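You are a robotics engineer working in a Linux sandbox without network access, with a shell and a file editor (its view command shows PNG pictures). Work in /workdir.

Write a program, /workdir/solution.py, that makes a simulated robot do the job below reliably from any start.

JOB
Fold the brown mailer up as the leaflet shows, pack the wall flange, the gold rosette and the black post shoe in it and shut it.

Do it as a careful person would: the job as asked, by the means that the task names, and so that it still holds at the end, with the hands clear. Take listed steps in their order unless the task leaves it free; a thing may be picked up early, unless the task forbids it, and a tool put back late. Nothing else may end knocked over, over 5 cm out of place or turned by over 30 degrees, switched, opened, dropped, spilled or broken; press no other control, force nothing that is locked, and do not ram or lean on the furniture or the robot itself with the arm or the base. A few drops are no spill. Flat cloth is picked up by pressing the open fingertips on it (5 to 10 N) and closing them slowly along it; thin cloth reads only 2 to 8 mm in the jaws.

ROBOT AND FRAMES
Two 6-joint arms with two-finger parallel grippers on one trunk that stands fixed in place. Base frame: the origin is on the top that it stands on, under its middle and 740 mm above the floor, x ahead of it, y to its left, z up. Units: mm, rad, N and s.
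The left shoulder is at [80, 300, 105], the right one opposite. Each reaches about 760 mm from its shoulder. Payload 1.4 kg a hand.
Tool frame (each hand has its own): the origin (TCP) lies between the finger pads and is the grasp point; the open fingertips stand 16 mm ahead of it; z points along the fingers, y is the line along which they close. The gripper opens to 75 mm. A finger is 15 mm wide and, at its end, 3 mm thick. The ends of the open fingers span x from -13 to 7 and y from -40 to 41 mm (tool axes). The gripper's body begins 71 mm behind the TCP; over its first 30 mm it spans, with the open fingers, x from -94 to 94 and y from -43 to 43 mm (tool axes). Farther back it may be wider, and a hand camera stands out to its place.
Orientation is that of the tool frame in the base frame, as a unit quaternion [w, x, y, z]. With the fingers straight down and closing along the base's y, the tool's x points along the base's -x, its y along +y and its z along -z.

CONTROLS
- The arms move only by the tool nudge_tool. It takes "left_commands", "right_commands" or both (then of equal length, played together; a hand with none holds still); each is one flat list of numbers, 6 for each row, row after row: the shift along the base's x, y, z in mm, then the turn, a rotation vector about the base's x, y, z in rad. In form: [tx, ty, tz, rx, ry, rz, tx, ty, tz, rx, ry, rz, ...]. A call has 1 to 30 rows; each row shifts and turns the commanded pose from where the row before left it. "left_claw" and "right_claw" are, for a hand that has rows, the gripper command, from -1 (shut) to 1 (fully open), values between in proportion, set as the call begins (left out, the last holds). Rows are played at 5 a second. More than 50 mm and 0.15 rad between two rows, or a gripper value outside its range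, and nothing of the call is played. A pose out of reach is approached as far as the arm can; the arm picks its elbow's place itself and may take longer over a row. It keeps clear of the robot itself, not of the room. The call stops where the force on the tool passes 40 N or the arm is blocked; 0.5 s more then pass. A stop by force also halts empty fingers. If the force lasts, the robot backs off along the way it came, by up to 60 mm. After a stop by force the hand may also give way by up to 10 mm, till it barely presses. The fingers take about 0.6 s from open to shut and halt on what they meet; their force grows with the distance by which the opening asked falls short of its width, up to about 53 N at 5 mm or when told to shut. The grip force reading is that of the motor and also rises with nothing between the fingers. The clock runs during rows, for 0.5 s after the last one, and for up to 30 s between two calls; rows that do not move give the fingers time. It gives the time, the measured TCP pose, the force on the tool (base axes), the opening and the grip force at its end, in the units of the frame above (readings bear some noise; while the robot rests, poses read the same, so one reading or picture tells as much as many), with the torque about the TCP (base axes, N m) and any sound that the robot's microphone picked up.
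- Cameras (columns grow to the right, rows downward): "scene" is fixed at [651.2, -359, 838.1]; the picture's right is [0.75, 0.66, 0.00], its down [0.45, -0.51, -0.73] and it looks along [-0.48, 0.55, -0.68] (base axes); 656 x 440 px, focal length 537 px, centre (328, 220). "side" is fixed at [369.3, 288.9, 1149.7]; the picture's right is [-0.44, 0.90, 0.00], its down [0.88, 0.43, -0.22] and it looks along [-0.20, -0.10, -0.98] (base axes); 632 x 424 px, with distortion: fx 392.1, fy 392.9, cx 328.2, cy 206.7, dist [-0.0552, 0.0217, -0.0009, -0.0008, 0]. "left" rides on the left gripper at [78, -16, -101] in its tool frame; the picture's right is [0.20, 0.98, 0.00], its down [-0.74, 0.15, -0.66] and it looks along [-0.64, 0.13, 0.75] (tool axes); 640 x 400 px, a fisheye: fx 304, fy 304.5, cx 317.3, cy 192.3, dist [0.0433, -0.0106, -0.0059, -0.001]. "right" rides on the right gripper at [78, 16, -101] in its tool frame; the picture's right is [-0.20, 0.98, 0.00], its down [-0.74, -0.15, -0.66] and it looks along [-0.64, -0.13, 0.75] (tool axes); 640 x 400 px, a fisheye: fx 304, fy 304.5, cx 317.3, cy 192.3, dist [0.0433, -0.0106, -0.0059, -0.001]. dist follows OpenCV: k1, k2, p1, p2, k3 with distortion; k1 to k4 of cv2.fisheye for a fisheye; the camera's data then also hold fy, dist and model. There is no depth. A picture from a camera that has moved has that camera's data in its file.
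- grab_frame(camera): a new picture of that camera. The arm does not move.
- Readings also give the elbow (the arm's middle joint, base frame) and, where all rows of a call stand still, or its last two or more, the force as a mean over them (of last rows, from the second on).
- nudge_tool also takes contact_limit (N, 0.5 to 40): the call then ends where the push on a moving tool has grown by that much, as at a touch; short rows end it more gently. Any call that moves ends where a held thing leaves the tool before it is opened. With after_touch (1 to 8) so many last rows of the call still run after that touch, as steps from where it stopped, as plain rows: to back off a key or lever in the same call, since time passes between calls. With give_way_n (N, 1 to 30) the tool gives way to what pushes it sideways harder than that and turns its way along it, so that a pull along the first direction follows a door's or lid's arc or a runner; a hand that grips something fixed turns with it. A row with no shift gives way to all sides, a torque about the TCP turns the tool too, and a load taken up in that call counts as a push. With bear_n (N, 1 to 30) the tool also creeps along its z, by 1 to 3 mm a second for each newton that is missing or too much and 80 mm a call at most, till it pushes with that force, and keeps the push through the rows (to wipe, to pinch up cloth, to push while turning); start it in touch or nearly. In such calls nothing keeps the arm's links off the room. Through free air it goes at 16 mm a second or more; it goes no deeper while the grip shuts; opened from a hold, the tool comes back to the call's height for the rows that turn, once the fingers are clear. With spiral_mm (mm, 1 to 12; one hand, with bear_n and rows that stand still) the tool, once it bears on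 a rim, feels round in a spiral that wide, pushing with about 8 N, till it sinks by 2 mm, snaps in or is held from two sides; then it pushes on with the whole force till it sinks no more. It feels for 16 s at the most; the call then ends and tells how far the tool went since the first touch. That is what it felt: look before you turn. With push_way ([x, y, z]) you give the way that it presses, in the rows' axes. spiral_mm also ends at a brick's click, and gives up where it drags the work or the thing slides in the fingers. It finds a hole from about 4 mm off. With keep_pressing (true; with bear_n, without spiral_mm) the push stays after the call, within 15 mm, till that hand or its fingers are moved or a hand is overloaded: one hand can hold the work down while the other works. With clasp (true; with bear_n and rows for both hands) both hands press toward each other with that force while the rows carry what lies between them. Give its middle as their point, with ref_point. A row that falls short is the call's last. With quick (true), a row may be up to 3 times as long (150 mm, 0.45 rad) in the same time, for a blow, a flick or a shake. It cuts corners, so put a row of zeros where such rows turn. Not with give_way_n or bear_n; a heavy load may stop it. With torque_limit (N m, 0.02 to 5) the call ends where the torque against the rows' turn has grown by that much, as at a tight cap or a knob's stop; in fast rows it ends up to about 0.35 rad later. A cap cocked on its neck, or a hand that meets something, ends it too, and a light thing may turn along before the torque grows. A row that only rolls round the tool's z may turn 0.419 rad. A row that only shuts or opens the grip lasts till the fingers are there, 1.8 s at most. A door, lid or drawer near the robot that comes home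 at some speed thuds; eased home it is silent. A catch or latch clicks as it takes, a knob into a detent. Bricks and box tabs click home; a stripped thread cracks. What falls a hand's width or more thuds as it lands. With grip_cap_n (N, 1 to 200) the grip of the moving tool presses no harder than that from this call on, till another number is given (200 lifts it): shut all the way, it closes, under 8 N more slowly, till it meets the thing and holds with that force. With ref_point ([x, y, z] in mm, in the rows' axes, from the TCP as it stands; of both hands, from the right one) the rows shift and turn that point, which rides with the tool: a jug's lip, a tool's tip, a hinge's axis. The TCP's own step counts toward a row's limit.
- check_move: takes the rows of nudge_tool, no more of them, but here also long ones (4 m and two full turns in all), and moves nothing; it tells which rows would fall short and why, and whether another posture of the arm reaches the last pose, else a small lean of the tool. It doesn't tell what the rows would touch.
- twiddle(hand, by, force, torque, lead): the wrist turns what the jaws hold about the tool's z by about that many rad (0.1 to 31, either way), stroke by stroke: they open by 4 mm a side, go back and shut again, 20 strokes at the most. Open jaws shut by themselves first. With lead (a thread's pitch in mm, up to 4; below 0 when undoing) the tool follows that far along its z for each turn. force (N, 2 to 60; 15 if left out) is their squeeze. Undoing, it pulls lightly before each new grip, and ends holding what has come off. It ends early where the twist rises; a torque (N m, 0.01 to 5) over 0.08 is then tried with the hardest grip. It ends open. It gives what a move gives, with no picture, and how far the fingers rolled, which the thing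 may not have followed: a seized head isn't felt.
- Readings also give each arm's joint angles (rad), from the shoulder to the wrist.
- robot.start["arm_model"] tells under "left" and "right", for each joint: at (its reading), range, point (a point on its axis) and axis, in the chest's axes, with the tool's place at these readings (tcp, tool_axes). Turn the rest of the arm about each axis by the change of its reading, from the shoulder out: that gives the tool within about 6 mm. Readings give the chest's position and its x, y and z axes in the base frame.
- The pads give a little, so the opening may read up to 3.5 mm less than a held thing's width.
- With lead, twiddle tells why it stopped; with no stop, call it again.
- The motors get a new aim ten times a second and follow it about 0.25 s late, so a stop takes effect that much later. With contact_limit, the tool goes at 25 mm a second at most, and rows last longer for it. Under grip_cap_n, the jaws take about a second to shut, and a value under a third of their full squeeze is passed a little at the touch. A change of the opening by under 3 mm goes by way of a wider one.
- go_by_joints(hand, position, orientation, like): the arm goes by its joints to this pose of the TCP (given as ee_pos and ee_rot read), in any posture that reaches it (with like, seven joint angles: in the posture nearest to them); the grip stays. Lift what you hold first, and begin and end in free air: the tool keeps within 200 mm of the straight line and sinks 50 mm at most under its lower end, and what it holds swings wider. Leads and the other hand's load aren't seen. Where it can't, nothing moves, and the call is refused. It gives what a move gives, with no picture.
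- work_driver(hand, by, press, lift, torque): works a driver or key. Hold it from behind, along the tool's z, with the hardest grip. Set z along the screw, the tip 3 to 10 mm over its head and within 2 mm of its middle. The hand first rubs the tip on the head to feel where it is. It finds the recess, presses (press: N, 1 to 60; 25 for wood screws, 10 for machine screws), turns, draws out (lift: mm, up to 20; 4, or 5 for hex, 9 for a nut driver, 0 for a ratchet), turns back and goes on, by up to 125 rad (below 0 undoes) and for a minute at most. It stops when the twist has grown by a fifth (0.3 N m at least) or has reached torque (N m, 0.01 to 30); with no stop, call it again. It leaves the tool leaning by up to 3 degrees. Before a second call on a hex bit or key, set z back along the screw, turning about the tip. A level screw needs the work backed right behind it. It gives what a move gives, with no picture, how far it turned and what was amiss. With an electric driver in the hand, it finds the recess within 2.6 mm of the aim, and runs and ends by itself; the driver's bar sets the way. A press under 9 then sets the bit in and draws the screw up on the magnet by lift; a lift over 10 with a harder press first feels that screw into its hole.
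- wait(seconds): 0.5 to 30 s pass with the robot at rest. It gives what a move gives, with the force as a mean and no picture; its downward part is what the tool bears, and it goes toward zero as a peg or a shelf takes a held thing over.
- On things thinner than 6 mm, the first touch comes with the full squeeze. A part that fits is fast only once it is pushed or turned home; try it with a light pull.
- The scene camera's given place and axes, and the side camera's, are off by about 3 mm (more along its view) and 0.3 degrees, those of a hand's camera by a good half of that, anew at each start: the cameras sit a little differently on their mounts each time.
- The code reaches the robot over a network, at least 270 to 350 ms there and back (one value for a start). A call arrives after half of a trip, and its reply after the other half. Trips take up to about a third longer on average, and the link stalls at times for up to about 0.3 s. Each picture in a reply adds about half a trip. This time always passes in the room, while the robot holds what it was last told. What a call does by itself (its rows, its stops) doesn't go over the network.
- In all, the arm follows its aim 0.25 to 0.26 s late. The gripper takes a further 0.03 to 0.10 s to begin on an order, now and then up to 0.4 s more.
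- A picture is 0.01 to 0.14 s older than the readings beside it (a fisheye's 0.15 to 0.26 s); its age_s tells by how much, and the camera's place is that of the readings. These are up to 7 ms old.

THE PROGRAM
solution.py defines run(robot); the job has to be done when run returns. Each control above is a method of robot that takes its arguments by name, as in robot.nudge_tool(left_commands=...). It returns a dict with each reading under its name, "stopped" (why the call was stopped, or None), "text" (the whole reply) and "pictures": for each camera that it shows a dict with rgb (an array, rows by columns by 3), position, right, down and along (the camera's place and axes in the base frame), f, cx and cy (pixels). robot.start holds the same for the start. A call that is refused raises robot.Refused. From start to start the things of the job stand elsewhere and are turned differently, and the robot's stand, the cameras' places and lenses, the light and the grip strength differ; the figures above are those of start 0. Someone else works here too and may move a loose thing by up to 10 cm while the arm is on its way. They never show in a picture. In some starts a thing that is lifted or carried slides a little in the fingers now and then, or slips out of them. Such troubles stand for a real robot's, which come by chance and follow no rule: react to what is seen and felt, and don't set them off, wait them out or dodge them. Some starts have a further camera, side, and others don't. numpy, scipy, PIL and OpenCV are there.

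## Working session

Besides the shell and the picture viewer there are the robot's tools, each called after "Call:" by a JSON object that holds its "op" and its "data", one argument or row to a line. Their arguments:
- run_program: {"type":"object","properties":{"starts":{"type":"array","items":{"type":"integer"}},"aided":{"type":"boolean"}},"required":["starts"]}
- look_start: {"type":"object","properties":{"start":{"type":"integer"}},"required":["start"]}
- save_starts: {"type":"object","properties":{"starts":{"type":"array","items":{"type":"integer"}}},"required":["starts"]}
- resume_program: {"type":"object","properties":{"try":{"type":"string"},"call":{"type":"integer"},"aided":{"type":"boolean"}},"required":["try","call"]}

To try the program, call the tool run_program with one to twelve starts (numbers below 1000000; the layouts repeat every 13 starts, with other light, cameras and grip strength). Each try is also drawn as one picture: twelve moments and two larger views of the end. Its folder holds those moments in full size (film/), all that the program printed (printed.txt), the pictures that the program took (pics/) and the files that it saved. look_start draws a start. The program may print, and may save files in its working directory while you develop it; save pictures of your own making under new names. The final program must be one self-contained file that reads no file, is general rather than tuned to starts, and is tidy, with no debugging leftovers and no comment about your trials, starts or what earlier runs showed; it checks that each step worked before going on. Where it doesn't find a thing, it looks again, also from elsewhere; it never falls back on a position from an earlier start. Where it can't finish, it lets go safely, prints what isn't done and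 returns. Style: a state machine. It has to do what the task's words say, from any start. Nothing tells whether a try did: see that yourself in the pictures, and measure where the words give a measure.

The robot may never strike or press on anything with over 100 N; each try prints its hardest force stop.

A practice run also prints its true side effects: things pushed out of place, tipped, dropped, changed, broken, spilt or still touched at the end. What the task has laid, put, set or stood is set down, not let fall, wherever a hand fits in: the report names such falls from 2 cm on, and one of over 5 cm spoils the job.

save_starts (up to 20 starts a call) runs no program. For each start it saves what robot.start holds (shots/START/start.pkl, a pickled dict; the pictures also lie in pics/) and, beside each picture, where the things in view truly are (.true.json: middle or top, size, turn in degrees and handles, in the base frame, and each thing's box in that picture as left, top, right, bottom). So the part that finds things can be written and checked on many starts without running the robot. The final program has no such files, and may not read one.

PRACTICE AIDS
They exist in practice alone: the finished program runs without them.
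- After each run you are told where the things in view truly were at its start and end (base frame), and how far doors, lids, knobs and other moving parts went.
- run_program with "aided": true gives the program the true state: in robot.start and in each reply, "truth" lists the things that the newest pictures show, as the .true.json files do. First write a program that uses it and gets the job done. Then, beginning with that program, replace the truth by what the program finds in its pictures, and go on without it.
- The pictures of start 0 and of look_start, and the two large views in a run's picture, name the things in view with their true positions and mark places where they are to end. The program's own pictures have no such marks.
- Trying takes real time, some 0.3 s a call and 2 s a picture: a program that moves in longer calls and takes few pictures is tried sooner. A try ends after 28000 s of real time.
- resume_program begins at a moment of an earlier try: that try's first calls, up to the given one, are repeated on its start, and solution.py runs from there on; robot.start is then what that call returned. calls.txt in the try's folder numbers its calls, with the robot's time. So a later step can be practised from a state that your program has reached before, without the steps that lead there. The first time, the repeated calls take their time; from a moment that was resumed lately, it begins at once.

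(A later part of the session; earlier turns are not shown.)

Call:
{"op": "run_program", "data": {
  "starts": [1300,2601,3902,5203,6504,7805,9106,10407,13009,26010,39011,52012],
  "aided": true
}}

```text
start 1300: the program ran to its end; ended at 1989 s after 972 calls; force stops 0; side effects: none; picture: runs/081_start1300/film.png
truly, at the start (base frame, mm): brown mailer middle [130.0, 130.0, 2.0], turned 99.0 degrees; wall flange middle [129.0, 461.0, 24.0], turned 5.0 degrees; brown mailer inside top [126.0, 130.0, 3.0], turned 99.0 degrees; gold rosette middle [122.0, 546.0, 24.0], turned 5.0 degrees; black post shoe middle [115.0, 631.0, 23.0], turned 5.0 degrees; brown mailer right front ear middle [200.0, 264.0, 2.0], turned to -0.0 degrees (shut 90.0, open 0.0); brown mailer front wall middle [221.0, 145.0, 2.0], turned to 0.0 degrees (shut 90.0, open 0.0); brown mailer right outer wall middle [108.0, 262.0, 2.0], turned to -0.0 degrees (shut 90.0, open 0.0); brown mailer right wall top middle [102.0, 301.0, 2.0], turned to 0.0 degrees (shut 90.0, open 0.0); brown mailer right inner wall middle [96.0, 339.0, 2.0], turned to 0.0 degrees (shut 90.0, open 0.0); brown mailer left front ear middle [239.0, 27.0, 2.0], turned to -0.0 degrees (shut 90.0, open 0.0); brown mailer left inner wall middle [165.0, -78.0, 2.0], turned to 0.0 degrees (shut 90.0, open 0.0); brown mailer left wall top middle [159.0, -40.0, 2.0], turned to 0.0 degrees (shut 90.0, open 0.0); order board middle [122.0, 546.0, 8.0], turned 5.0 degrees; brown mailer right back ear middle [21.0, 234.0, 2.0], turned to 0.0 degrees (shut 90.0, open 0.0); brown mailer left outer wall middle [152.0, -2.0, 2.0], turned to -0.0 degrees (shut 90.0, open 0.0)
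truly, at the end (base frame, mm): brown mailer middle [234.0, -45.0, 2.0], turned -111.0 degrees; wall flange middle [129.0, 461.0, 24.0], turned 5.0 degrees; brown mailer inside top [238.0, -46.0, 3.0], turned -111.0 degrees; gold rosette middle [122.0, 546.0, 24.0], turned 5.0 degrees; black post shoe middle [115.0, 631.0, 23.0], turned 5.0 degrees; brown mailer right lid wing middle [327.0, -201.0, 93.0], turned to 0.2 degrees (shut 90.0, open 0.0); order board middle [122.0, 546.0, 8.0], turned 5.0 degrees; brown mailer right inner wall middle [160.0, -240.0, 14.0], turned to 19.6 degrees (shut 90.0, open 0.0); brown mailer right back ear middle [258.0, -155.0, 44.0], turned to 89.5 degrees (shut 90.0, open 0.0); brown mailer right wall top middle [173.0, -207.0, 2.0], turned to -0.3 degrees (shut 90.0, open 0.0); brown mailer tuck flap middle [423.0, -116.0, 156.0], turned to -0.0 degrees (shut 90.0, open 0.0); brown mailer right outer wall middle [187.0, -170.0, 2.0], turned to 0.3 degrees (shut 90.0, open 0.0); brown mailer lid middle [367.0, -95.0, 93.0], turned to -0.2 degrees (shut 90.0, open 0.0); brown mailer right front ear middle [170.0, -124.0, 36.0], turned to 86.9 degrees (shut 90.0, open 0.0); brown mailer left wall top middle [284.0, 89.0, 61.0], turned to 40.5 degrees (shut 90.0, open 0.0); brown mailer back wall middle [310.0, -73.0, 28.0], turned to 46.9 degrees (shut 90.0, open 0.0)
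truly, parts that move: brown mailer right front ear turns from 90 (shut) to 0 (open) degrees: -0 at the start, -43.8 to 150 on the way, 86.9 at the end; brown mailer front wall turns from 90 (shut) to 0 (open) degrees: 0 at the start, 0 to 152.7 on the way, 88.2 at the end; brown mailer right outer wall turns from 90 (shut) to 0 (open) degrees: -0 at the start, -0.1 to 1 on the way, 0.3 at the end; brown mailer right wall top turns from 90 (shut) to 0 (open) degrees: 0 at the start, -0.5 to 2 on the way, -0.3 at the end; brown mailer right inner wall turns from 90 (shut) to 0 (open) degrees: 0 at the start, -0.2 to 42.3 on the way, 19.6 at the end; brown mailer left front ear turns from 90 (shut) to 0 (open) degrees: -0 at the start, -43.8 to 150 on the way, 87.8 at the end; brown mailer left inner wall turns from 90 (shut) to 0 (open) degrees: 0 at the start, -0.1 to 133.1 on the way, 71 at the end; brown mailer left wall top turns from 90 (shut) to 0 (open) degrees: 0 at the start, -0.8 to 70.5 on the way, 40.5 at the end

start 2601: the program ran to its end; ended at 1808 s after 882 calls; force stops 3, the hardest at 41 N; side effects: none; picture: runs/081_start2601/film.png
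truly, at the start (base frame, mm): brown mailer middle [143.0, 98.0, 2.0], turned 81.0 degrees; wall flange middle [67.0, 484.0, 24.0], turned 4.0 degrees; brown mailer inside top [139.0, 99.0, 3.0], turned 81.0 degrees; gold rosette middle [61.0, 569.0, 24.0], turned 4.0 degrees; black post shoe middle [55.0, 654.0, 23.0], turned 4.0 degrees; brown mailer right front ear middle [251.0, 203.0, 2.0], turned to -0.0 degrees (shut 90.0, open 0.0); brown mailer right inner wall middle [175.0, 307.0, 2.0], turned to 0.0 degrees (shut 90.0, open 0.0); brown mailer right wall top middle [169.0, 269.0, 2.0], turned to 0.0 degrees (shut 90.0, open 0.0); brown mailer right outer wall middle [163.0, 230.0, 2.0], turned to -0.0 degrees (shut 90.0, open 0.0); brown mailer front wall middle [233.0, 84.0, 2.0], turned to 0.0 degrees (shut 90.0, open 0.0); brown mailer left front ear middle [214.0, -34.0, 2.0], turned to -0.0 degrees (shut 90.0, open 0.0); brown mailer right back ear middle [71.0, 230.0, 2.0], turned to 0.0 degrees (shut 90.0, open 0.0); brown mailer left inner wall middle [111.0, -111.0, 2.0], turned to 0.0 degrees (shut 90.0, open 0.0); brown mailer left wall top middle [117.0, -73.0, 2.0], turned to 0.0 degrees (shut 90.0, open 0.0); brown mailer left outer wall middle [123.0, -34.0, 2.0], turned to -0.0 degrees (shut 90.0, open 0.0); brown mailer back wall middle [52.0, 112.0, 2.0], turned to -0.0 degrees (shut 90.0, open 0.0)
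truly, at the end (base frame, mm): brown mailer middle [244.0, 6.0, 2.0], turned -93.0 degrees; wall flange middle [67.0, 484.0, 24.0], turned 4.0 degrees; gold rosette middle [61.0, 569.0, 24.0], turned 4.0 degrees; black post shoe middle [55.0, 654.0, 23.0], turned 4.0 degrees; brown mailer left lid wing middle [321.0, 116.0, 126.0], turned to 0.1 degrees (shut 90.0, open 0.0); brown mailer right wall top middle [237.0, -136.0, 60.0], turned to 39.4 degrees (shut 90.0, open 0.0); brown mailer right lid wing middle [310.0, -110.0, 126.0], turned to 0.4 degrees (shut 90.0, open 0.0); order board middle [61.0, 569.0, 8.0], turned 4.0 degrees; brown mailer left wall top middle [248.0, 101.0, 73.0], turned to 82.7 degrees (shut 90.0, open 0.0); brown mailer right inner wall middle [239.0, -102.0, 73.0], turned to 74.7 degrees (shut 90.0, open 0.0); brown mailer right outer wall middle [238.0, -114.0, 29.0], turned to 51.2 degrees (shut 90.0, open 0.0); brown mailer left outer wall middle [248.0, 105.0, 37.0], turned to 89.6 degrees (shut 90.0, open 0.0); brown mailer left inner wall middle [248.0, 98.0, 38.0], turned to 96.6 degrees (shut 90.0, open 0.0); brown mailer right back ear middle [275.0, -92.0, 38.0], turned to 86.1 degrees (shut 90.0, open 0.0); brown mailer left front ear middle [213.0, 103.0, 38.0], turned to 89.5 degrees (shut 90.0, open 0.0); brown mailer right front ear middle [204.0, -88.0, 38.0], turned to 87.1 degrees (shut 90.0, open 0.0)
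truly, parts that move: brown mailer right front ear turns from 90 (shut) to 0 (open) degrees: -0 at the start, -40.1 to 149.8 on the way, 87.1 at the end; brown mailer right inner wall turns from 90 (shut) to 0 (open) degrees: 0 at the start, -0.1 to 133.5 on the way, 74.7 at the end; brown mailer right wall top turns from 90 (shut) to 0 (open) degrees: 0 at the start, -0.6 to 70.5 on the way, 39.4 at the end; brown mailer right outer wall turns from 90 (shut) to 0 (open) degrees: -0 at the start, -3.8 to 90.5 on the way, 51.2 at the end; brown mailer front wall turns from 90 (shut) to 0 (open) degrees: 0 at the start, 0 to 151.7 on the way, 83.4 at the end; brown mailer left front ear turns from 90 (shut) to 0 (open) degrees: -0 at the start, -40.1 to 149.7 on the way, 89.5 at the end; brown mailer right back ear turns from 90 (shut) to 0 (open) degrees: 0 at the start, -11.4 to 153.1 on the way, 86.1 at the end; brown mailer left inner wall turns from 90 (shut) to 0 (open) degrees: 0 at the start, 0 to 127.9 on the way, 96.6 at the end

start 3902: the program ran to its end; ended at 2461 s after 1146 calls; force stops 1, the hardest at 40 N; side effects: none; picture: runs/081_start3902/film.png
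truly, at the start (base frame, mm): brown mailer middle [150.0, 129.0, 2.0], turned 65.0 degrees; wall flange middle [201.0, 671.0, 24.0], turned 158.0 degrees; brown mailer inside top [146.0, 130.0, 3.0], turned 65.0 degrees; gold rosette middle [169.0, 593.0, 24.0], turned 158.0 degrees; black post shoe middle [137.0, 514.0, 23.0], turned 158.0 degrees; brown mailer right front ear middle [282.0, 200.0, 2.0], turned to -0.0 degrees (shut 90.0, open 0.0); brown mailer right inner wall middle [238.0, 321.0, 2.0], turned to 0.0 degrees (shut 90.0, open 0.0); brown mailer right wall top middle [222.0, 286.0, 2.0], turned to 0.0 degrees (shut 90.0, open 0.0); brown mailer right outer wall middle [206.0, 250.0, 2.0], turned to -0.0 degrees (shut 90.0, open 0.0); brown mailer front wall middle [233.0, 90.0, 2.0], turned to 0.0 degrees (shut 90.0, open 0.0); brown mailer right back ear middle [117.0, 276.0, 2.0], turned to 0.0 degrees (shut 90.0, open 0.0); brown mailer left front ear middle [182.0, -18.0, 2.0], turned to -0.0 degrees (shut 90.0, open 0.0); brown mailer back wall middle [66.0, 167.0, 2.0], turned to -0.0 degrees (shut 90.0, open 0.0); brown mailer right lid wing middle [31.0, 307.0, 2.0], turned to 0.0 degrees (shut 90.0, open 0.0); order board middle [169.0, 593.0, 8.0], turned 158.0 degrees; brown mailer left inner wall middle [62.0, -63.0, 2.0], turned to 0.0 degrees (shut 90.0, open 0.0)
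truly, at the end (base frame, mm): brown mailer middle [373.0, -28.0, -649.0], turned -84.0 degrees; brown mailer inside top [370.0, -28.0, -652.0], turned -84.0 degrees; black post shoe middle [436.0, 23.0, -729.0], turned 7.0 degrees
truly, parts that move: brown mailer right front ear turns from 90 (shut) to 0 (open) degrees: -0 at the start, -43.8 to 149.6 on the way, 89.5 at the end; brown mailer right inner wall turns from 90 (shut) to 0 (open) degrees: 0 at the start, -0.1 to 133.9 on the way, 93.2 at the end; brown mailer right wall top turns from 90 (shut) to 0 (open) degrees: 0 at the start, -0.6 to 89.3 on the way, 87.1 at the end; brown mailer right outer wall turns from 90 (shut) to 0 (open) degrees: -0 at the start, -0.6 to 90.4 on the way, 90.2 at the end; brown mailer front wall turns from 90 (shut) to 0 (open) degrees: 0 at the start, -0.1 to 152.6 on the way, 91.1 at the end; brown mailer right back ear turns from 90 (shut) to 0 (open) degrees: 0 at the start, 0 to 152.8 on the way, 89.5 at the end; brown mailer left front ear turns from 90 (shut) to 0 (open) degrees: -0 at the start, -43.8 to 149.6 on the way, 89.5 at the end; brown mailer back wall turns from 90 (shut) to 0 (open) degrees: -0 at the start, -0.3 to 91.1 on the way, 91.1 at the end

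start 5203: the program ran to its end; ended at 2131 s after 1002 calls; force stops 1, the hardest at 42 N; side effects: none; picture: runs/081_start5203/film.png
truly, at the start (base frame, mm): brown mailer middle [183.0, 190.0, 2.0], turned 95.0 degrees; wall flange middle [3.0, 491.0, 24.0], turned -4.0 degrees; brown mailer inside top [179.0, 190.0, 3.0], turned 95.0 degrees; gold rosette middle [9.0, 576.0, 24.0], turned -4.0 degrees; black post shoe middle [15.0, 661.0, 23.0], turned -4.0 degrees; brown mailer right front ear middle [263.0, 317.0, 2.0], turned to -0.0 degrees (shut 90.0, open 0.0); brown mailer front wall middle [274.0, 198.0, 2.0], turned to 0.0 degrees (shut 90.0, open 0.0); brown mailer right outer wall middle [172.0, 324.0, 2.0], turned to -0.0 degrees (shut 90.0, open 0.0); brown mailer right wall top middle [169.0, 362.0, 2.0], turned to 0.0 degrees (shut 90.0, open 0.0); brown mailer left front ear middle [283.0, 78.0, 2.0], turned to -0.0 degrees (shut 90.0, open 0.0); brown mailer right inner wall middle [166.0, 400.0, 2.0], turned to 0.0 degrees (shut 90.0, open 0.0); brown mailer left outer wall middle [194.0, 56.0, 2.0], turned to -0.0 degrees (shut 90.0, open 0.0); brown mailer right back ear middle [83.0, 302.0, 2.0], turned to 0.0 degrees (shut 90.0, open 0.0); brown mailer back wall middle [91.0, 182.0, 2.0], turned to -0.0 degrees (shut 90.0, open 0.0); brown mailer left inner wall middle [200.0, -20.0, 2.0], turned to 0.0 degrees (shut 90.0, open 0.0); brown mailer left wall top middle [197.0, 18.0, 2.0], turned to 0.0 degrees (shut 90.0, open 0.0)
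truly, at the end (base frame, mm): brown mailer middle [190.0, -12.0, 2.0], turned -94.0 degrees; brown mailer right wall top middle [183.0, -107.0, 73.0], turned to 83.5 degrees (shut 90.0, open 0.0); order board middle [9.0, 576.0, 8.0], turned -4.0 degrees; brown mailer right outer wall middle [183.0, -111.0, 37.0], turned to 89.6 degrees (shut 90.0, open 0.0); brown mailer left wall top middle [197.0, 83.0, 73.0], turned to 84.5 degrees (shut 90.0, open 0.0); brown mailer right inner wall middle [183.0, -104.0, 38.0], turned to 96.0 degrees (shut 90.0, open 0.0); brown mailer left outer wall middle [197.0, 86.0, 37.0], turned to 89.6 degrees (shut 90.0, open 0.0); brown mailer left inner wall middle [197.0, 79.0, 38.0], turned to 94.9 degrees (shut 90.0, open 0.0); brown mailer left lid wing middle [201.0, 74.0, 47.0], turned to 89.1 degrees (shut 90.0, open 0.0); brown mailer right front ear middle [150.0, -105.0, 37.0], turned to 89.5 degrees (shut 90.0, open 0.0); brown mailer left front ear middle [164.0, 85.0, 37.0], turned to 89.5 degrees (shut 90.0, open 0.0); brown mailer back wall middle [248.0, -17.0, 37.0], turned to 87.6 degrees (shut 90.0, open 0.0)
truly, parts that move: brown mailer right front ear turns from 90 (shut) to 0 (open) degrees: -0 at the start, -47.9 to 149.9 on the way, 89.5 at the end; brown mailer front wall turns from 90 (shut) to 0 (open) degrees: 0 at the start, 0 to 153.6 on the way, 87.9 at the end; brown mailer right outer wall turns from 90 (shut) to 0 (open) degrees: -0 at the start, -1.4 to 90.5 on the way, 89.6 at the end; brown mailer right wall top turns from 90 (shut) to 0 (open) degrees: 0 at the start, -0.6 to 89 on the way, 83.5 at the end; brown mailer left front ear turns from 90 (shut) to 0 (open) degrees: -0 at the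 start, -47.9 to 149.3 on the way, 89.5 at the end; brown mailer right inner wall turns from 90 (shut) to 0 (open) degrees: 0 at the start, 0 to 137 on the way, 96 at the end; brown mailer left outer wall turns from 90 (shut) to 0 (open) degrees: -0 at the start, -1.1 to 90.4 on the way, 89.6 at the end; brown mailer right back ear turns from 90 (shut) to 0 (open) degrees: 0 at the start, 0 to 152.7 on the way, 89.5 at the end

start 6504: the program ran to its end; ended at 1477 s after 666 calls; force stops 0; side effects: fittings box on the floor; picture: runs/081_start6504/film.png
truly, at the start (base frame, mm): brown mailer middle [144.0, 111.0, 2.0], turned 84.0 degrees; wall flange middle [46.0, 523.0, 24.0], turned -33.0 degrees; brown mailer inside top [140.0, 112.0, 3.0], turned 84.0 degrees; gold rosette middle [93.0, 594.0, 24.0], turned -33.0 degrees; black post shoe middle [140.0, 664.0, 23.0], turned -33.0 degrees; brown mailer right front ear middle [247.0, 221.0, 2.0], turned to -0.0 degrees (shut 90.0, open 0.0); brown mailer right inner wall middle [166.0, 321.0, 2.0], turned to 0.0 degrees (shut 90.0, open 0.0); brown mailer right wall top middle [162.0, 283.0, 2.0], turned to 0.0 degrees (shut 90.0, open 0.0); brown mailer right outer wall middle [158.0, 245.0, 2.0], turned to -0.0 degrees (shut 90.0, open 0.0); brown mailer front wall middle [235.0, 102.0, 2.0], turned to 0.0 degrees (shut 90.0, open 0.0); brown mailer left front ear middle [221.0, -18.0, 2.0], turned to -0.0 degrees (shut 90.0, open 0.0); brown mailer right back ear middle [66.0, 241.0, 2.0], turned to 0.0 degrees (shut 90.0, open 0.0); brown mailer left inner wall middle [121.0, -98.0, 2.0], turned to 0.0 degrees (shut 90.0, open 0.0); brown mailer left wall top middle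 [125.0, -60.0, 2.0], turned to 0.0 degrees (shut 90.0, open 0.0); brown mailer left outer wall middle [130.0, -22.0, 2.0], turned to -0.0 degrees (shut 90.0, open 0.0); brown mailer back wall middle [52.0, 121.0, 2.0], turned to -0.0 degrees (shut 90.0, open 0.0)
truly, at the end (base frame, mm): brown mailer middle [217.0, -88.0, -681.0], turned 162.0 degrees; wall flange middle [46.0, 523.0, 24.0], turned -33.0 degrees; gold rosette middle [93.0, 594.0, 24.0], turned -33.0 degrees; black post shoe middle [140.0, 664.0, 23.0], turned -33.0 degrees; order board middle [93.0, 594.0, 8.0], turned -33.0 degrees
truly, parts that move: brown mailer right front ear turns from 90 (shut) to 0 (open) degrees: -0 at the start, -49.2 to 149.3 on the way, 77.1 at the end; brown mailer right inner wall turns from 90 (shut) to 0 (open) degrees: 0 at the start, 0 to 47.4 on the way, 10.6 at the end; brown mailer right wall top turns from 90 (shut) to 0 (open) degrees: 0 at the start, -6.3 to 2.4 on the way, -6.3 at the end; brown mailer right outer wall turns from 90 (shut) to 0 (open) degrees: -0 at the start, -8.2 to 1 on the way, -8.2 at the end; brown mailer front wall turns from 90 (shut) to 0 (open) degrees: 0 at the start, 0 to 153.9 on the way, 88.7 at the end; brown mailer left front ear turns from 90 (shut) to 0 (open) degrees: -0 at the start, -49.2 to 149.9 on the way, 86.7 at the end; brown mailer right back ear turns from 90 (shut) to 0 (open) degrees: 0 at the start, 0 to 152.7 on the way, 79.7 at the end; brown mailer left inner wall turns from 90 (shut) to 0 (open) degrees: 0 at the start, -0.4 to 132.7 on the way, 69.6 at the end

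start 7805: the program ran to its end; ended at 2455 s after 1155 calls; force stops 3, the hardest at 41 N; side effects: fittings box flap is still touched; fittings box right roll is still touched; picture: runs/081_start7805/film.png
truly, at the start (base frame, mm): brown mailer middle [152.0, 105.0, 2.0], turned 64.0 degrees; wall flange middle [35.0, 606.0, 24.0], turned -129.0 degrees; brown mailer inside top [149.0, 106.0, 3.0], turned 64.0 degrees; gold rosette middle [101.0, 552.0, 24.0], turned -129.0 degrees; black post shoe middle [167.0, 498.0, 23.0], turned -129.0 degrees; brown mailer right inner wall middle [245.0, 294.0, 2.0], turned to 0.0 degrees (shut 90.0, open 0.0); brown mailer right front ear middle [287.0, 173.0, 2.0], turned to -0.0 degrees (shut 90.0, open 0.0); brown mailer right wall top middle [228.0, 260.0, 2.0], turned to 0.0 degrees (shut 90.0, open 0.0); brown mailer right outer wall middle [211.0, 225.0, 2.0], turned to -0.0 degrees (shut 90.0, open 0.0); brown mailer right back ear middle [124.0, 252.0, 2.0], turned to 0.0 degrees (shut 90.0, open 0.0); brown mailer front wall middle [235.0, 64.0, 2.0], turned to 0.0 degrees (shut 90.0, open 0.0); brown mailer left front ear middle [181.0, -43.0, 2.0], turned to -0.0 degrees (shut 90.0, open 0.0); brown mailer right lid wing middle [39.0, 286.0, 2.0], turned to 0.0 degrees (shut 90.0, open 0.0); brown mailer back wall middle [70.0, 145.0, 2.0], turned to -0.0 degrees (shut 90.0, open 0.0); order board middle [101.0, 552.0, 8.0], turned -129.0 degrees; brown mailer left inner wall middle [60.0, -85.0, 2.0], turned to 0.0 degrees (shut 90.0, open 0.0)
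truly, at the end (base frame, mm): brown mailer middle [230.0, 2.0, 2.0], turned -117.0 degrees; wall flange middle [221.0, -48.0, 12.0], turned -172.0 degrees; black post shoe middle [216.0, 8.0, 11.0], turned -157.0 degrees; brown mailer right wall top middle [187.0, -83.0, 73.0], turned to 85.4 degrees (shut 90.0, open 0.0); brown mailer right lid wing middle [187.0, -74.0, 65.0], turned to 88.4 degrees (shut 90.0, open 0.0); brown mailer tuck flap middle [179.0, 28.0, 76.0], turned to 92.8 degrees (shut 90.0, open 0.0); brown mailer lid middle [233.0, 1.0, 90.0], turned to 70.8 degrees (shut 90.0, open 0.0); brown mailer right outer wall middle [186.0, -86.0, 37.0], turned to 89.7 degrees (shut 90.0, open 0.0); brown mailer right inner wall middle [189.0, -80.0, 38.0], turned to 94.7 degrees (shut 90.0, open 0.0); brown mailer front wall middle [180.0, 27.0, 37.0], turned to 91.1 degrees (shut 90.0, open 0.0); brown mailer left lid wing middle [265.0, 83.0, 65.0], turned to 88.8 degrees (shut 90.0, open 0.0); brown mailer left wall top middle [273.0, 87.0, 73.0], turned to 83.9 degrees (shut 90.0, open 0.0); brown mailer left front ear middle [245.0, 101.0, 35.0], turned to 89.5 degrees (shut 90.0, open 0.0); brown mailer left inner wall middle [271.0, 84.0, 38.0], turned to 95.5 degrees (shut 90.0, open 0.0); brown mailer left outer wall middle [274.0, 90.0, 37.0], turned to 89.6 degrees (shut 90.0, open 0.0); brown mailer back wall middle [280.0, -23.0, 37.0], turned to 90.8 degrees (shut 90.0, open 0.0)
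truly, parts that move: brown mailer right inner wall turns from 90 (shut) to 0 (open) degrees: 0 at the start, 0 to 135.1 on the way, 94.7 at the end; brown mailer right front ear turns from 90 (shut) to 0 (open) degrees: -0 at the start, -43.1 to 149.9 on the way, 89.5 at the end; brown mailer right wall top turns from 90 (shut) to 0 (open) degrees: 0 at the start, -0.6 to 89.6 on the way, 85.4 at the end; brown mailer right outer wall turns from 90 (shut) to 0 (open) degrees: -0 at the start, -2 to 90.5 on the way, 89.7 at the end; brown mailer right back ear turns from 90 (shut) to 0 (open) degrees: 0 at the start, 0 to 152.6 on the way, 89.5 at the end; brown mailer front wall turns from 90 (shut) to 0 (open) degrees: 0 at the start, 0 to 152.3 on the way, 91.1 at the end; brown mailer left front ear turns from 90 (shut) to 0 (open) degrees: -0 at the start, -43.1 to 149.5 on the way, 89.5 at the end; brown mailer right lid wing turns from 90 (shut) to 0 (open) degrees: 0 at the start, 0 to 95.1 on the way, 88.4 at the end

start 9106: the program ran to its end; ended at 1500 s after 677 calls; force stops 1, the hardest at 43 N; side effects: order flange on the floor; order flange was dropped, not set down; picture: runs/081_start9106/film.png
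truly, at the start (base frame, mm): brown mailer middle [136.0, 138.0, 2.0], turned 83.0 degrees; wall flange middle [20.0, 682.0, 24.0], turned -149.0 degrees; brown mailer inside top [132.0, 138.0, 3.0], turned 83.0 degrees; gold rosette middle [63.0, 609.0, 24.0], turned -149.0 degrees; black post shoe middle [106.0, 536.0, 23.0], turned -149.0 degrees; brown mailer right front ear middle [240.0, 246.0, 2.0], turned to -0.0 degrees (shut 90.0, open 0.0); brown mailer front wall middle [227.0, 127.0, 2.0], turned to 0.0 degrees (shut 90.0, open 0.0); brown mailer right wall top middle [157.0, 309.0, 2.0], turned to 0.0 degrees (shut 90.0, open 0.0); brown mailer right inner wall middle [161.0, 347.0, 2.0], turned to 0.0 degrees (shut 90.0, open 0.0); brown mailer right outer wall middle [152.0, 271.0, 2.0], turned to -0.0 degrees (shut 90.0, open 0.0); brown mailer right back ear middle [60.0, 268.0, 2.0], turned to 0.0 degrees (shut 90.0, open 0.0); brown mailer left front ear middle [212.0, 8.0, 2.0], turned to -0.0 degrees (shut 90.0, open 0.0); brown mailer left inner wall middle [111.0, -72.0, 2.0], turned to 0.0 degrees (shut 90.0, open 0.0); brown mailer back wall middle [45.0, 149.0, 2.0], turned to -0.0 degrees (shut 90.0, open 0.0); brown mailer left wall top middle [115.0, -34.0, 2.0], turned to 0.0 degrees (shut 90.0, open 0.0); brown mailer left outer wall middle [120.0, 5.0, 2.0], turned to -0.0 degrees (shut 90.0, open 0.0)
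truly, at the end (base frame, mm): brown mailer middle [232.0, -19.0, 2.0], turned -91.0 degrees; wall flange middle [2043.0, 315.0, -713.0], turned 7.0 degrees; brown mailer inside top [236.0, -19.0, 3.0], turned -91.0 degrees; gold rosette middle [63.0, 609.0, 24.0], turned -149.0 degrees; black post shoe middle [106.0, 536.0, 23.0], turned -149.0 degrees; brown mailer right lid wing middle [288.0, -134.0, 127.0], turned to 0.3 degrees (shut 90.0, open 0.0); brown mailer right wall top middle [230.0, -114.0, 73.0], turned to 86.7 degrees (shut 90.0, open 0.0); brown mailer right inner wall middle [230.0, -111.0, 38.0], turned to 92.7 degrees (shut 90.0, open 0.0); brown mailer right front ear middle [197.0, -114.0, 37.0], turned to 89.5 degrees (shut 90.0, open 0.0); brown mailer left lid wing middle [293.0, 93.0, 127.0], turned to -1.2 degrees (shut 90.0, open 0.0); brown mailer lid middle [291.0, -20.0, 127.0], turned to 0.3 degrees (shut 90.0, open 0.0); brown mailer tuck flap middle [292.0, -20.0, 214.0], turned to 0.0 degrees (shut 90.0, open 0.0); leaflet middle [-299.0, 132.0, 133.0], turned 89.0 degrees; brown mailer left wall top middle [234.0, 76.0, 73.0], turned to 88.5 degrees (shut 90.0, open 0.0); brown mailer back wall middle [289.0, -20.0, 37.0], turned to 88.8 degrees (shut 90.0, open 0.0)
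truly, parts that move: brown mailer right front ear turns from 90 (shut) to 0 (open) degrees: -0 at the start, -48.1 to 150.8 on the way, 89.5 at the end; brown mailer front wall turns from 90 (shut) to 0 (open) degrees: 0 at the start, 0 to 153.7 on the way, 86.9 at the end; brown mailer right wall top turns from 90 (shut) to 0 (open) degrees: 0 at the start, -0.7 to 89.2 on the way, 86.7 at the end; brown mailer right inner wall turns from 90 (shut) to 0 (open) degrees: 0 at the start, 0 to 133.2 on the way, 92.7 at the end; brown mailer right outer wall turns from 90 (shut) to 0 (open) degrees: -0 at the start, -5.3 to 90.4 on the way, 89.6 at the end; brown mailer right back ear turns from 90 (shut) to 0 (open) degrees: 0 at the start, 0 to 152.8 on the way, 89.5 at the end; brown mailer left front ear turns from 90 (shut) to 0 (open) degrees: -0 at the start, -48.1 to 149.7 on the way, 89.5 at the end; brown mailer left inner wall turns from 90 (shut) to 0 (open) degrees: 0 at the start, -0.1 to 132.4 on the way, 90.9 at the end

start 10407: the program ran to its end; ended at 2041 s after 1009 calls; force stops 0; side effects: none; picture: runs/081_start10407/film.png
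truly, at the start (base frame, mm): brown mailer middle [115.0, -113.0, 2.0], turned -91.0 degrees; wall flange middle [179.0, -419.0, 24.0], turned -167.0 degrees; brown mailer inside top [119.0, -113.0, 3.0], turned -91.0 degrees; gold rosette middle [199.0, -502.0, 24.0], turned -167.0 degrees; black post shoe middle [218.0, -584.0, 23.0], turned -167.0 degrees; brown mailer right lid wing middle [295.0, -230.0, 2.0], turned to 0.0 degrees (shut 90.0, open 0.0); brown mailer tuck flap middle [384.0, -118.0, 2.0], turned to -0.0 degrees (shut 90.0, open 0.0); leaflet middle [532.0, -117.0, 133.0], turned -90.0 degrees; brown mailer right back ear middle [203.0, -235.0, 2.0], turned to 0.0 degrees (shut 90.0, open 0.0); brown mailer lid middle [297.0, -116.0, 2.0], turned to -0.0 degrees (shut 90.0, open 0.0); brown mailer back wall middle [207.0, -114.0, 2.0], turned to -0.0 degrees (shut 90.0, open 0.0); order board middle [199.0, -502.0, 8.0], turned -167.0 degrees; brown mailer right wall top middle [111.0, -285.0, 2.0], turned to 0.0 degrees (shut 90.0, open 0.0); brown mailer right inner wall middle [111.0, -324.0, 2.0], turned to 0.0 degrees (shut 90.0, open 0.0); brown mailer right outer wall middle [112.0, -247.0, 2.0], turned to -0.0 degrees (shut 90.0, open 0.0); brown mailer left lid wing middle [299.0, -3.0, 2.0], turned to 0.0 degrees (shut 90.0, open 0.0)
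truly, at the end (base frame, mm): brown mailer middle [201.0, -71.0, 2.0], turned -122.0 degrees; wall flange middle [179.0, -421.0, 24.0], turned -167.0 degrees; brown mailer inside top [204.0, -74.0, 3.0], turned -122.0 degrees; gold rosette middle [199.0, -503.0, 24.0], turned -167.0 degrees; black post shoe middle [219.0, -586.0, 23.0], turned -167.0 degrees; order board middle [199.0, -504.0, 8.0], turned -167.0 degrees; brown mailer right lid wing middle [203.0, -206.0, 126.0], turned to 0.1 degrees (shut 90.0, open 0.0); brown mailer right back ear middle [181.0, -171.0, 39.0], turned to 89.5 degrees (shut 90.0, open 0.0); brown mailer tuck flap middle [272.0, -116.0, 212.0], turned to -0.0 degrees (shut 90.0, open 0.0); brown mailer lid middle [262.0, -110.0, 126.0], turned to -0.0 degrees (shut 90.0, open 0.0); brown mailer right wall top middle [150.0, -152.0, 73.0], turned to 74.8 degrees (shut 90.0, open 0.0); brown mailer right outer wall middle [149.0, -155.0, 37.0], turned to 89.7 degrees (shut 90.0, open 0.0); brown mailer right inner wall middle [152.0, -149.0, 39.0], turned to 104.4 degrees (shut 90.0, open 0.0); brown mailer back wall middle [252.0, -104.0, 37.0], turned to 82.6 degrees (shut 90.0, open 0.0); leaflet middle [532.0, -117.0, 133.0], turned -90.0 degrees; brown mailer left wall top middle [275.0, 49.0, 61.0], turned to 40.5 degrees (shut 90.0, open 0.0)
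truly, parts that move: brown mailer right lid wing turns from 90 (shut) to 0 (open) degrees: 0 at the start, 0 to 0.5 on the way, 0.1 at the end; brown mailer tuck flap turns from 90 (shut) to 0 (open) degrees: -0 at the start, -0 to -0 on the way, -0 at the end; brown mailer right back ear turns from 90 (shut) to 0 (open) degrees: 0 at the start, 0 to 152 on the way, 89.5 at the end; brown mailer lid turns from 90 (shut) to 0 (open) degrees: -0 at the start, -0.3 to 0.5 on the way, -0 at the end; brown mailer back wall turns from 90 (shut) to 0 (open) degrees: -0 at the start, -0.4 to 91.2 on the way, 82.6 at the end; brown mailer right wall top turns from 90 (shut) to 0 (open) degrees: 0 at the start, -3 to 94.2 on the way, 74.8 at the end; brown mailer right inner wall turns from 90 (shut) to 0 (open) degrees: 0 at the start, 0 to 125.5 on the way, 104.4 at the end; brown mailer right outer wall turns from 90 (shut) to 0 (open) degrees: -0 at the start, -0.2 to 90.8 on the way, 89.7 at the end

start 13009: the program ran to its end; ended at 1955 s after 977 calls; force stops 5, the hardest at 43 N; side effects: none; picture: runs/081_start13009/film.png
truly, at the start (base frame, mm): brown mailer middle [184.0, 225.0, 2.0], turned 94.0 degrees; wall flange middle [43.0, 577.0, 24.0], turned -95.0 degrees; brown mailer inside top [180.0, 224.0, 3.0], turned 94.0 degrees; gold rosette middle [128.0, 570.0, 24.0], turned -95.0 degrees; black post shoe middle [213.0, 563.0, 23.0], turned -95.0 degrees; brown mailer front wall middle [276.0, 230.0, 2.0], turned to -0.0 degrees (shut 90.0, open 0.0); brown mailer right front ear middle [267.0, 350.0, 2.0], turned to -0.0 degrees (shut 90.0, open 0.0); brown mailer left front ear middle [282.0, 110.0, 2.0], turned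 to -0.0 degrees (shut 90.0, open 0.0); brown mailer right outer wall middle [176.0, 358.0, 2.0], turned to 0.0 degrees (shut 90.0, open 0.0); brown mailer right wall top middle [173.0, 397.0, 2.0], turned to 0.0 degrees (shut 90.0, open 0.0); brown mailer right inner wall middle [171.0, 435.0, 2.0], turned to 0.0 degrees (shut 90.0, open 0.0); brown mailer left outer wall middle [192.0, 91.0, 2.0], turned to -0.0 degrees (shut 90.0, open 0.0); brown mailer right back ear middle [86.0, 339.0, 2.0], turned to 0.0 degrees (shut 90.0, open 0.0); brown mailer back wall middle [92.0, 219.0, 2.0], turned to 0.0 degrees (shut 90.0, open 0.0); brown mailer left wall top middle [195.0, 52.0, 2.0], turned to 0.0 degrees (shut 90.0, open 0.0); brown mailer left inner wall middle [197.0, 14.0, 2.0], turned to 0.0 degrees (shut 90.0, open 0.0)
truly, at the end (base frame, mm): brown mailer middle [233.0, -50.0, 2.0], turned -91.0 degrees; wall flange middle [43.0, 577.0, 24.0], turned -95.0 degrees; brown mailer inside top [237.0, -50.0, 3.0], turned -91.0 degrees; gold rosette middle [128.0, 570.0, 24.0], turned -95.0 degrees; black post shoe middle [213.0, 563.0, 23.0], turned -95.0 degrees; brown mailer right inner wall middle [230.0, -259.0, 15.0], turned to 21.9 degrees (shut 90.0, open 0.0); order board middle [128.0, 570.0, 8.0], turned -95.0 degrees; brown mailer right wall top middle [231.0, -223.0, 2.0], turned to -0.4 degrees (shut 90.0, open 0.0); brown mailer right lid wing middle [376.0, -165.0, 92.0], turned to 0.4 degrees (shut 90.0, open 0.0); brown mailer right outer wall middle [231.0, -184.0, 2.0], turned to 0.2 degrees (shut 90.0, open 0.0); brown mailer right back ear middle [294.0, -148.0, 44.0], turned to 85.1 degrees (shut 90.0, open 0.0); brown mailer right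 front ear middle [199.0, -146.0, 36.0], turned to 86.8 degrees (shut 90.0, open 0.0); brown mailer left wall top middle [234.0, 93.0, 60.0], turned to 39.1 degrees (shut 90.0, open 0.0); brown mailer left lid wing middle [378.0, 61.0, 91.0], turned to 0.2 degrees (shut 90.0, open 0.0); brown mailer left inner wall middle [234.0, 60.0, 74.0], turned to 72.6 degrees (shut 90.0, open 0.0); brown mailer left outer wall middle [234.0, 71.0, 29.0], turned to 50.6 degrees (shut 90.0, open 0.0)
truly, parts that move: brown mailer front wall turns from 90 (shut) to 0 (open) degrees: -0 at the start, -0 to 153.2 on the way, 88.1 at the end; brown mailer right front ear turns from 90 (shut) to 0 (open) degrees: -0 at the start, -46.4 to 149.9 on the way, 86.8 at the end; brown mailer left front ear turns from 90 (shut) to 0 (open) degrees: -0 at the start, -46.4 to 149.9 on the way, 87.7 at the end; brown mailer right outer wall turns from 90 (shut) to 0 (open) degrees: 0 at the start, -0.9 to 1.3 on the way, 0.2 at the end; brown mailer right wall top turns from 90 (shut) to 0 (open) degrees: 0 at the start, -0.6 to 2.2 on the way, -0.4 at the end; brown mailer right inner wall turns from 90 (shut) to 0 (open) degrees: 0 at the start, 0 to 46.2 on the way, 21.9 at the end; brown mailer left outer wall turns from 90 (shut) to 0 (open) degrees: -0 at the start, -2.4 to 90.5 on the way, 50.6 at the end; brown mailer right back ear turns from 90 (shut) to 0 (open) degrees: 0 at the start, 0 to 152 on the way, 85.1 at the end

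start 26010: the program ran to its end; ended at 2186 s after 1047 calls; force stops 0; side effects: none; picture: runs/081_start26010/film.png
truly, at the start (base frame, mm): brown mailer middle [169.0, 93.0, 2.0], turned 106.0 degrees; wall flange middle [182.0, 586.0, 24.0], turned 173.0 degrees; brown mailer inside top [165.0, 92.0, 3.0], turned 106.0 degrees; gold rosette middle [171.0, 502.0, 24.0], turned 173.0 degrees; black post shoe middle [161.0, 417.0, 23.0], turned 173.0 degrees; brown mailer right front ear middle [223.0, 234.0, 2.0], turned to -0.0 degrees (shut 90.0, open 0.0); brown mailer front wall middle [257.0, 119.0, 2.0], turned to 0.0 degrees (shut 90.0, open 0.0); brown mailer left inner wall middle [227.0, -109.0, 2.0], turned to 0.0 degrees (shut 90.0, open 0.0); brown mailer right outer wall middle [132.0, 222.0, 2.0], turned to -0.0 degrees (shut 90.0, open 0.0); brown mailer right wall top middle [121.0, 260.0, 2.0], turned to 0.0 degrees (shut 90.0, open 0.0); brown mailer right inner wall middle [111.0, 296.0, 2.0], turned to 0.0 degrees (shut 90.0, open 0.0); brown mailer left wall top middle [216.0, -73.0, 2.0], turned to 0.0 degrees (shut 90.0, open 0.0); order board middle [171.0, 502.0, 8.0], turned 173.0 degrees; brown mailer left front ear middle [289.0, 3.0, 2.0], turned to -0.0 degrees (shut 90.0, open 0.0); brown mailer left outer wall middle [205.0, -35.0, 2.0], turned to -0.0 degrees (shut 90.0, open 0.0); brown mailer right back ear middle [48.0, 184.0, 2.0], turned to 0.0 degrees (shut 90.0, open 0.0)
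truly, at the end (base frame, mm): order board middle [171.0, 502.0, 8.0], turned 173.0 degrees; brown mailer left wall top middle [224.0, 103.0, 73.0], turned to 79.8 degrees (shut 90.0, open 0.0); brown mailer left outer wall middle [223.0, 106.0, 37.0], turned to 89.7 degrees (shut 90.0, open 0.0); brown mailer right wall top middle [228.0, -88.0, 73.0], turned to 86.6 degrees (shut 90.0, open 0.0); brown mailer left inner wall middle [224.0, 99.0, 39.0], turned to 99.5 degrees (shut 90.0, open 0.0); brown mailer left lid wing middle [228.0, 95.0, 44.0], turned to 89.1 degrees (shut 90.0, open 0.0); brown mailer right outer wall middle [228.0, -91.0, 37.0], turned to 89.6 degrees (shut 90.0, open 0.0); brown mailer right inner wall middle [228.0, -84.0, 38.0], turned to 93.7 degrees (shut 90.0, open 0.0); brown mailer right lid wing middle [233.0, -80.0, 44.0], turned to 88.2 degrees (shut 90.0, open 0.0); brown mailer right front ear middle [195.0, -88.0, 37.0], turned to 89.5 degrees (shut 90.0, open 0.0); brown mailer back wall middle [283.0, 9.0, 37.0], turned to 88.7 degrees (shut 90.0, open 0.0); brown mailer lid middle [229.0, 8.0, 70.0], turned to 93.7 degrees (shut 90.0, open 0.0)
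truly, parts that move: brown mailer right front ear turns from 90 (shut) to 0 (open) degrees: -0 at the start, -62.2 to 149.2 on the way, 89.5 at the end; brown mailer front wall turns from 90 (shut) to 0 (open) degrees: 0 at the start, 0 to 153.8 on the way, 87.5 at the end; brown mailer left inner wall turns from 90 (shut) to 0 (open) degrees: 0 at the start, -0.1 to 127.5 on the way, 99.5 at the end; brown mailer right outer wall turns from 90 (shut) to 0 (open) degrees: -0 at the start, -1.8 to 90.5 on the way, 89.6 at the end; brown mailer right wall top turns from 90 (shut) to 0 (open) degrees: 0 at the start, -0.6 to 88.8 on the way, 86.6 at the end; brown mailer right inner wall turns from 90 (shut) to 0 (open) degrees: 0 at the start, -0.1 to 132.3 on the way, 93.7 at the end; brown mailer left wall top turns from 90 (shut) to 0 (open) degrees: 0 at the start, -0.6 to 89.6 on the way, 79.8 at the end; brown mailer left front ear turns from 90 (shut) to 0 (open) degrees: -0 at the start, -48.7 to 149.6 on the way, 89.5 at the end

start 39011: the program ran to its end; ended at 1150 s after 508 calls; force stops 0; side effects: none; picture: runs/081_start39011/film.png
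truly, at the start (base frame, mm): brown mailer middle [140.0, 79.0, 2.0], turned -74.0 degrees; wall flange middle [344.0, -350.0, 24.0], turned 25.0 degrees; brown mailer inside top [144.0, 80.0, 3.0], turned -74.0 degrees; gold rosette middle [307.0, -273.0, 24.0], turned 25.0 degrees; black post shoe middle [271.0, -196.0, 23.0], turned 25.0 degrees; order board middle [307.0, -273.0, 8.0], turned 25.0 degrees; brown mailer left lid wing middle [283.0, 239.0, 2.0], turned to 0.0 degrees (shut 90.0, open 0.0); brown mailer tuck flap middle [398.0, 155.0, 2.0], turned to -0.0 degrees (shut 90.0, open 0.0); leaflet middle [540.0, 131.0, 133.0], turned -89.0 degrees; brown mailer lid middle [315.0, 130.0, 2.0], turned to -0.0 degrees (shut 90.0, open 0.0); brown mailer left back ear middle [193.0, 220.0, 2.0], turned to 0.0 degrees (shut 90.0, open 0.0); brown mailer back wall middle [228.0, 105.0, 2.0], turned to -0.0 degrees (shut 90.0, open 0.0); brown mailer right inner wall middle [199.0, -123.0, 2.0], turned to 0.0 degrees (shut 90.0, open 0.0); brown mailer right lid wing middle [347.0, 21.0, 2.0], turned to 0.0 degrees (shut 90.0, open 0.0); brown mailer right wall top middle [188.0, -87.0, 2.0], turned to 0.0 degrees (shut 90.0, open 0.0); brown mailer left outer wall middle [102.0, 208.0, 2.0], turned to -0.0 degrees (shut 90.0, open 0.0)
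truly, at the end (base frame, mm): brown mailer middle [210.0, 202.0, 21.0], turned -85.0 degrees; wall flange middle [344.0, -353.0, 24.0], turned 25.0 degrees; brown mailer inside top [214.0, 202.0, 21.0], turned -85.0 degrees; gold rosette middle [308.0, -276.0, 24.0], turned 25.0 degrees; black post shoe middle [271.0, -199.0, 23.0], turned 25.0 degrees; brown mailer left lid wing middle [369.0, 329.0, 49.0], turned to 0.5 degrees (shut 90.0, open 0.0); brown mailer left inner wall middle [196.0, 411.0, 32.0], turned to 19.4 degrees (shut 90.0, open 0.0); brown mailer left back ear middle [277.0, 304.0, 38.0], turned to 88.6 degrees (shut 90.0, open 0.0); brown mailer left wall top middle [195.0, 374.0, 22.0], turned to -0.4 degrees (shut 90.0, open 0.0); brown mailer left outer wall middle [199.0, 336.0, 21.0], turned to 0.1 degrees (shut 90.0, open 0.0); order board middle [308.0, -278.0, 8.0], turned 25.0 degrees; brown mailer left front ear middle [184.0, 296.0, 65.0], turned to 87.9 degrees (shut 90.0, open 0.0); brown mailer lid middle [379.0, 217.0, 49.0], turned to -0.2 degrees (shut 90.0, open 0.0); brown mailer tuck flap middle [460.0, 223.0, 81.0], turned to -0.0 degrees (shut 90.0, open 0.0); brown mailer back wall middle [296.0, 209.0, 15.0], turned to 42.2 degrees (shut 90.0, open 0.0); brown mailer front wall middle [169.0, 199.0, 74.0], turned to 89.3 degrees (shut 90.0, open 0.0)
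truly, parts that move: brown mailer left lid wing turns from 90 (shut) to 0 (open) degrees: 0 at the start, 0 to 0.7 on the way, 0.5 at the end; brown mailer tuck flap turns from 90 (shut) to 0 (open) degrees: -0 at the start, -0.1 to -0 on the way, -0 at the end; brown mailer lid turns from 90 (shut) to 0 (open) degrees: -0 at the start, -0.2 to 0.4 on the way, -0.2 at the end; brown mailer left back ear turns from 90 (shut) to 0 (open) degrees: 0 at the start, 0 to 151.5 on the way, 88.6 at the end; brown mailer back wall turns from 90 (shut) to 0 (open) degrees: -0 at the start, -0.3 to 92.4 on the way, 42.2 at the end; brown mailer right inner wall turns from 90 (shut) to 0 (open) degrees: 0 at the start, -0.1 to 41.5 on the way, 19.3 at the end; brown mailer right lid wing turns from 90 (shut) to 0 (open) degrees: 0 at the start, 0 to 0.5 on the way, 0.4 at the end; brown mailer right wall top turns from 90 (shut) to 0 (open) degrees: 0 at the start, -0.5 to 3 on the way, -0.5 at the end

start 52012: the program ran to its end; ended at 1937 s after 975 calls; force stops 8, the hardest at 44 N; side effects: none; picture: runs/081_start52012/film.png
truly, at the start (base frame, mm): brown mailer middle [132.0, -75.0, 2.0], turned -97.0 degrees; wall flange middle [171.0, -455.0, 24.0], turned -122.0 degrees; brown mailer inside top [136.0, -76.0, 3.0], turned -97.0 degrees; gold rosette middle [243.0, -500.0, 24.0], turned -122.0 degrees; black post shoe middle [315.0, -545.0, 23.0], turned -122.0 degrees; order board middle [243.0, -500.0, 8.0], turned -122.0 degrees; brown mailer left lid wing middle [326.0, 16.0, 2.0], turned to 0.0 degrees (shut 90.0, open 0.0); brown mailer left inner wall middle [157.0, 134.0, 2.0], turned to 0.0 degrees (shut 90.0, open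 0.0); brown mailer left back ear middle [236.0, 33.0, 2.0], turned to 0.0 degrees (shut 90.0, open 0.0); brown mailer left wall top middle [152.0, 96.0, 2.0], turned to 0.0 degrees (shut 90.0, open 0.0); brown mailer left outer wall middle [148.0, 58.0, 2.0], turned to -0.0 degrees (shut 90.0, open 0.0); brown mailer right inner wall middle [108.0, -285.0, 2.0], turned to 0.0 degrees (shut 90.0, open 0.0); brown mailer right wall top middle [112.0, -247.0, 2.0], turned to 0.0 degrees (shut 90.0, open 0.0); brown mailer lid middle [314.0, -97.0, 2.0], turned to -0.0 degrees (shut 90.0, open 0.0); brown mailer tuck flap middle [400.0, -107.0, 2.0], turned to -0.0 degrees (shut 90.0, open 0.0); leaflet middle [540.0, -106.0, 133.0], turned -89.0 degrees
truly, at the end (base frame, mm): brown mailer middle [205.0, 79.0, 2.0], turned -69.0 degrees; wall flange middle [171.0, -455.0, 24.0], turned -122.0 degrees; brown mailer inside top [209.0, 81.0, 3.0], turned -69.0 degrees; gold rosette middle [243.0, -500.0, 24.0], turned -122.0 degrees; black post shoe middle [315.0, -545.0, 23.0], turned -122.0 degrees; order board middle [243.0, -500.0, 8.0], turned -122.0 degrees; brown mailer left lid wing middle [233.0, 211.0, 126.0], turned to 0.1 degrees (shut 90.0, open 0.0); brown mailer left wall top middle [171.0, 168.0, 73.0], turned to 75.8 degrees (shut 90.0, open 0.0); brown mailer left outer wall middle [170.0, 171.0, 37.0], turned to 89.7 degrees (shut 90.0, open 0.0); brown mailer left inner wall middle [173.0, 165.0, 39.0], turned to 104.0 degrees (shut 90.0, open 0.0); brown mailer tuck flap middle [283.0, 108.0, 213.0], turned to 0.0 degrees (shut 90.0, open 0.0); brown mailer lid middle [273.0, 105.0, 126.0], turned to 0.1 degrees (shut 90.0, open 0.0); brown mailer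 left front ear middle [138.0, 156.0, 38.0], turned to 89.5 degrees (shut 90.0, open 0.0); brown mailer back wall middle [262.0, 101.0, 37.0], turned to 82.7 degrees (shut 90.0, open 0.0); brown mailer right wall top middle [255.0, -54.0, 61.0], turned to 39.7 degrees (shut 90.0, open 0.0); leaflet middle [540.0, -106.0, 133.0], turned -89.0 degrees
truly, parts that move: brown mailer left lid wing turns from 90 (shut) to 0 (open) degrees: 0 at the start, 0 to 0.3 on the way, 0.1 at the end; brown mailer left inner wall turns from 90 (shut) to 0 (open) degrees: 0 at the start, 0 to 125.4 on the way, 104 at the end; brown mailer left back ear turns from 90 (shut) to 0 (open) degrees: 0 at the start, 0 to 152.7 on the way, 89.5 at the end; brown mailer left wall top turns from 90 (shut) to 0 (open) degrees: 0 at the start, -0.6 to 89.3 on the way, 75.8 at the end; brown mailer left outer wall turns from 90 (shut) to 0 (open) degrees: -0 at the start, -1.4 to 90.4 on the way, 89.7 at the end; brown mailer right inner wall turns from 90 (shut) to 0 (open) degrees: 0 at the start, 0 to 134.2 on the way, 72.9 at the end; brown mailer right wall top turns from 90 (shut) to 0 (open) degrees: 0 at the start, -0.6 to 71.5 on the way, 39.7 at the end; brown mailer lid turns from 90 (shut) to 0 (open) degrees: -0 at the start, -0.2 to 0.3 on the way, 0.1 at the end
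```

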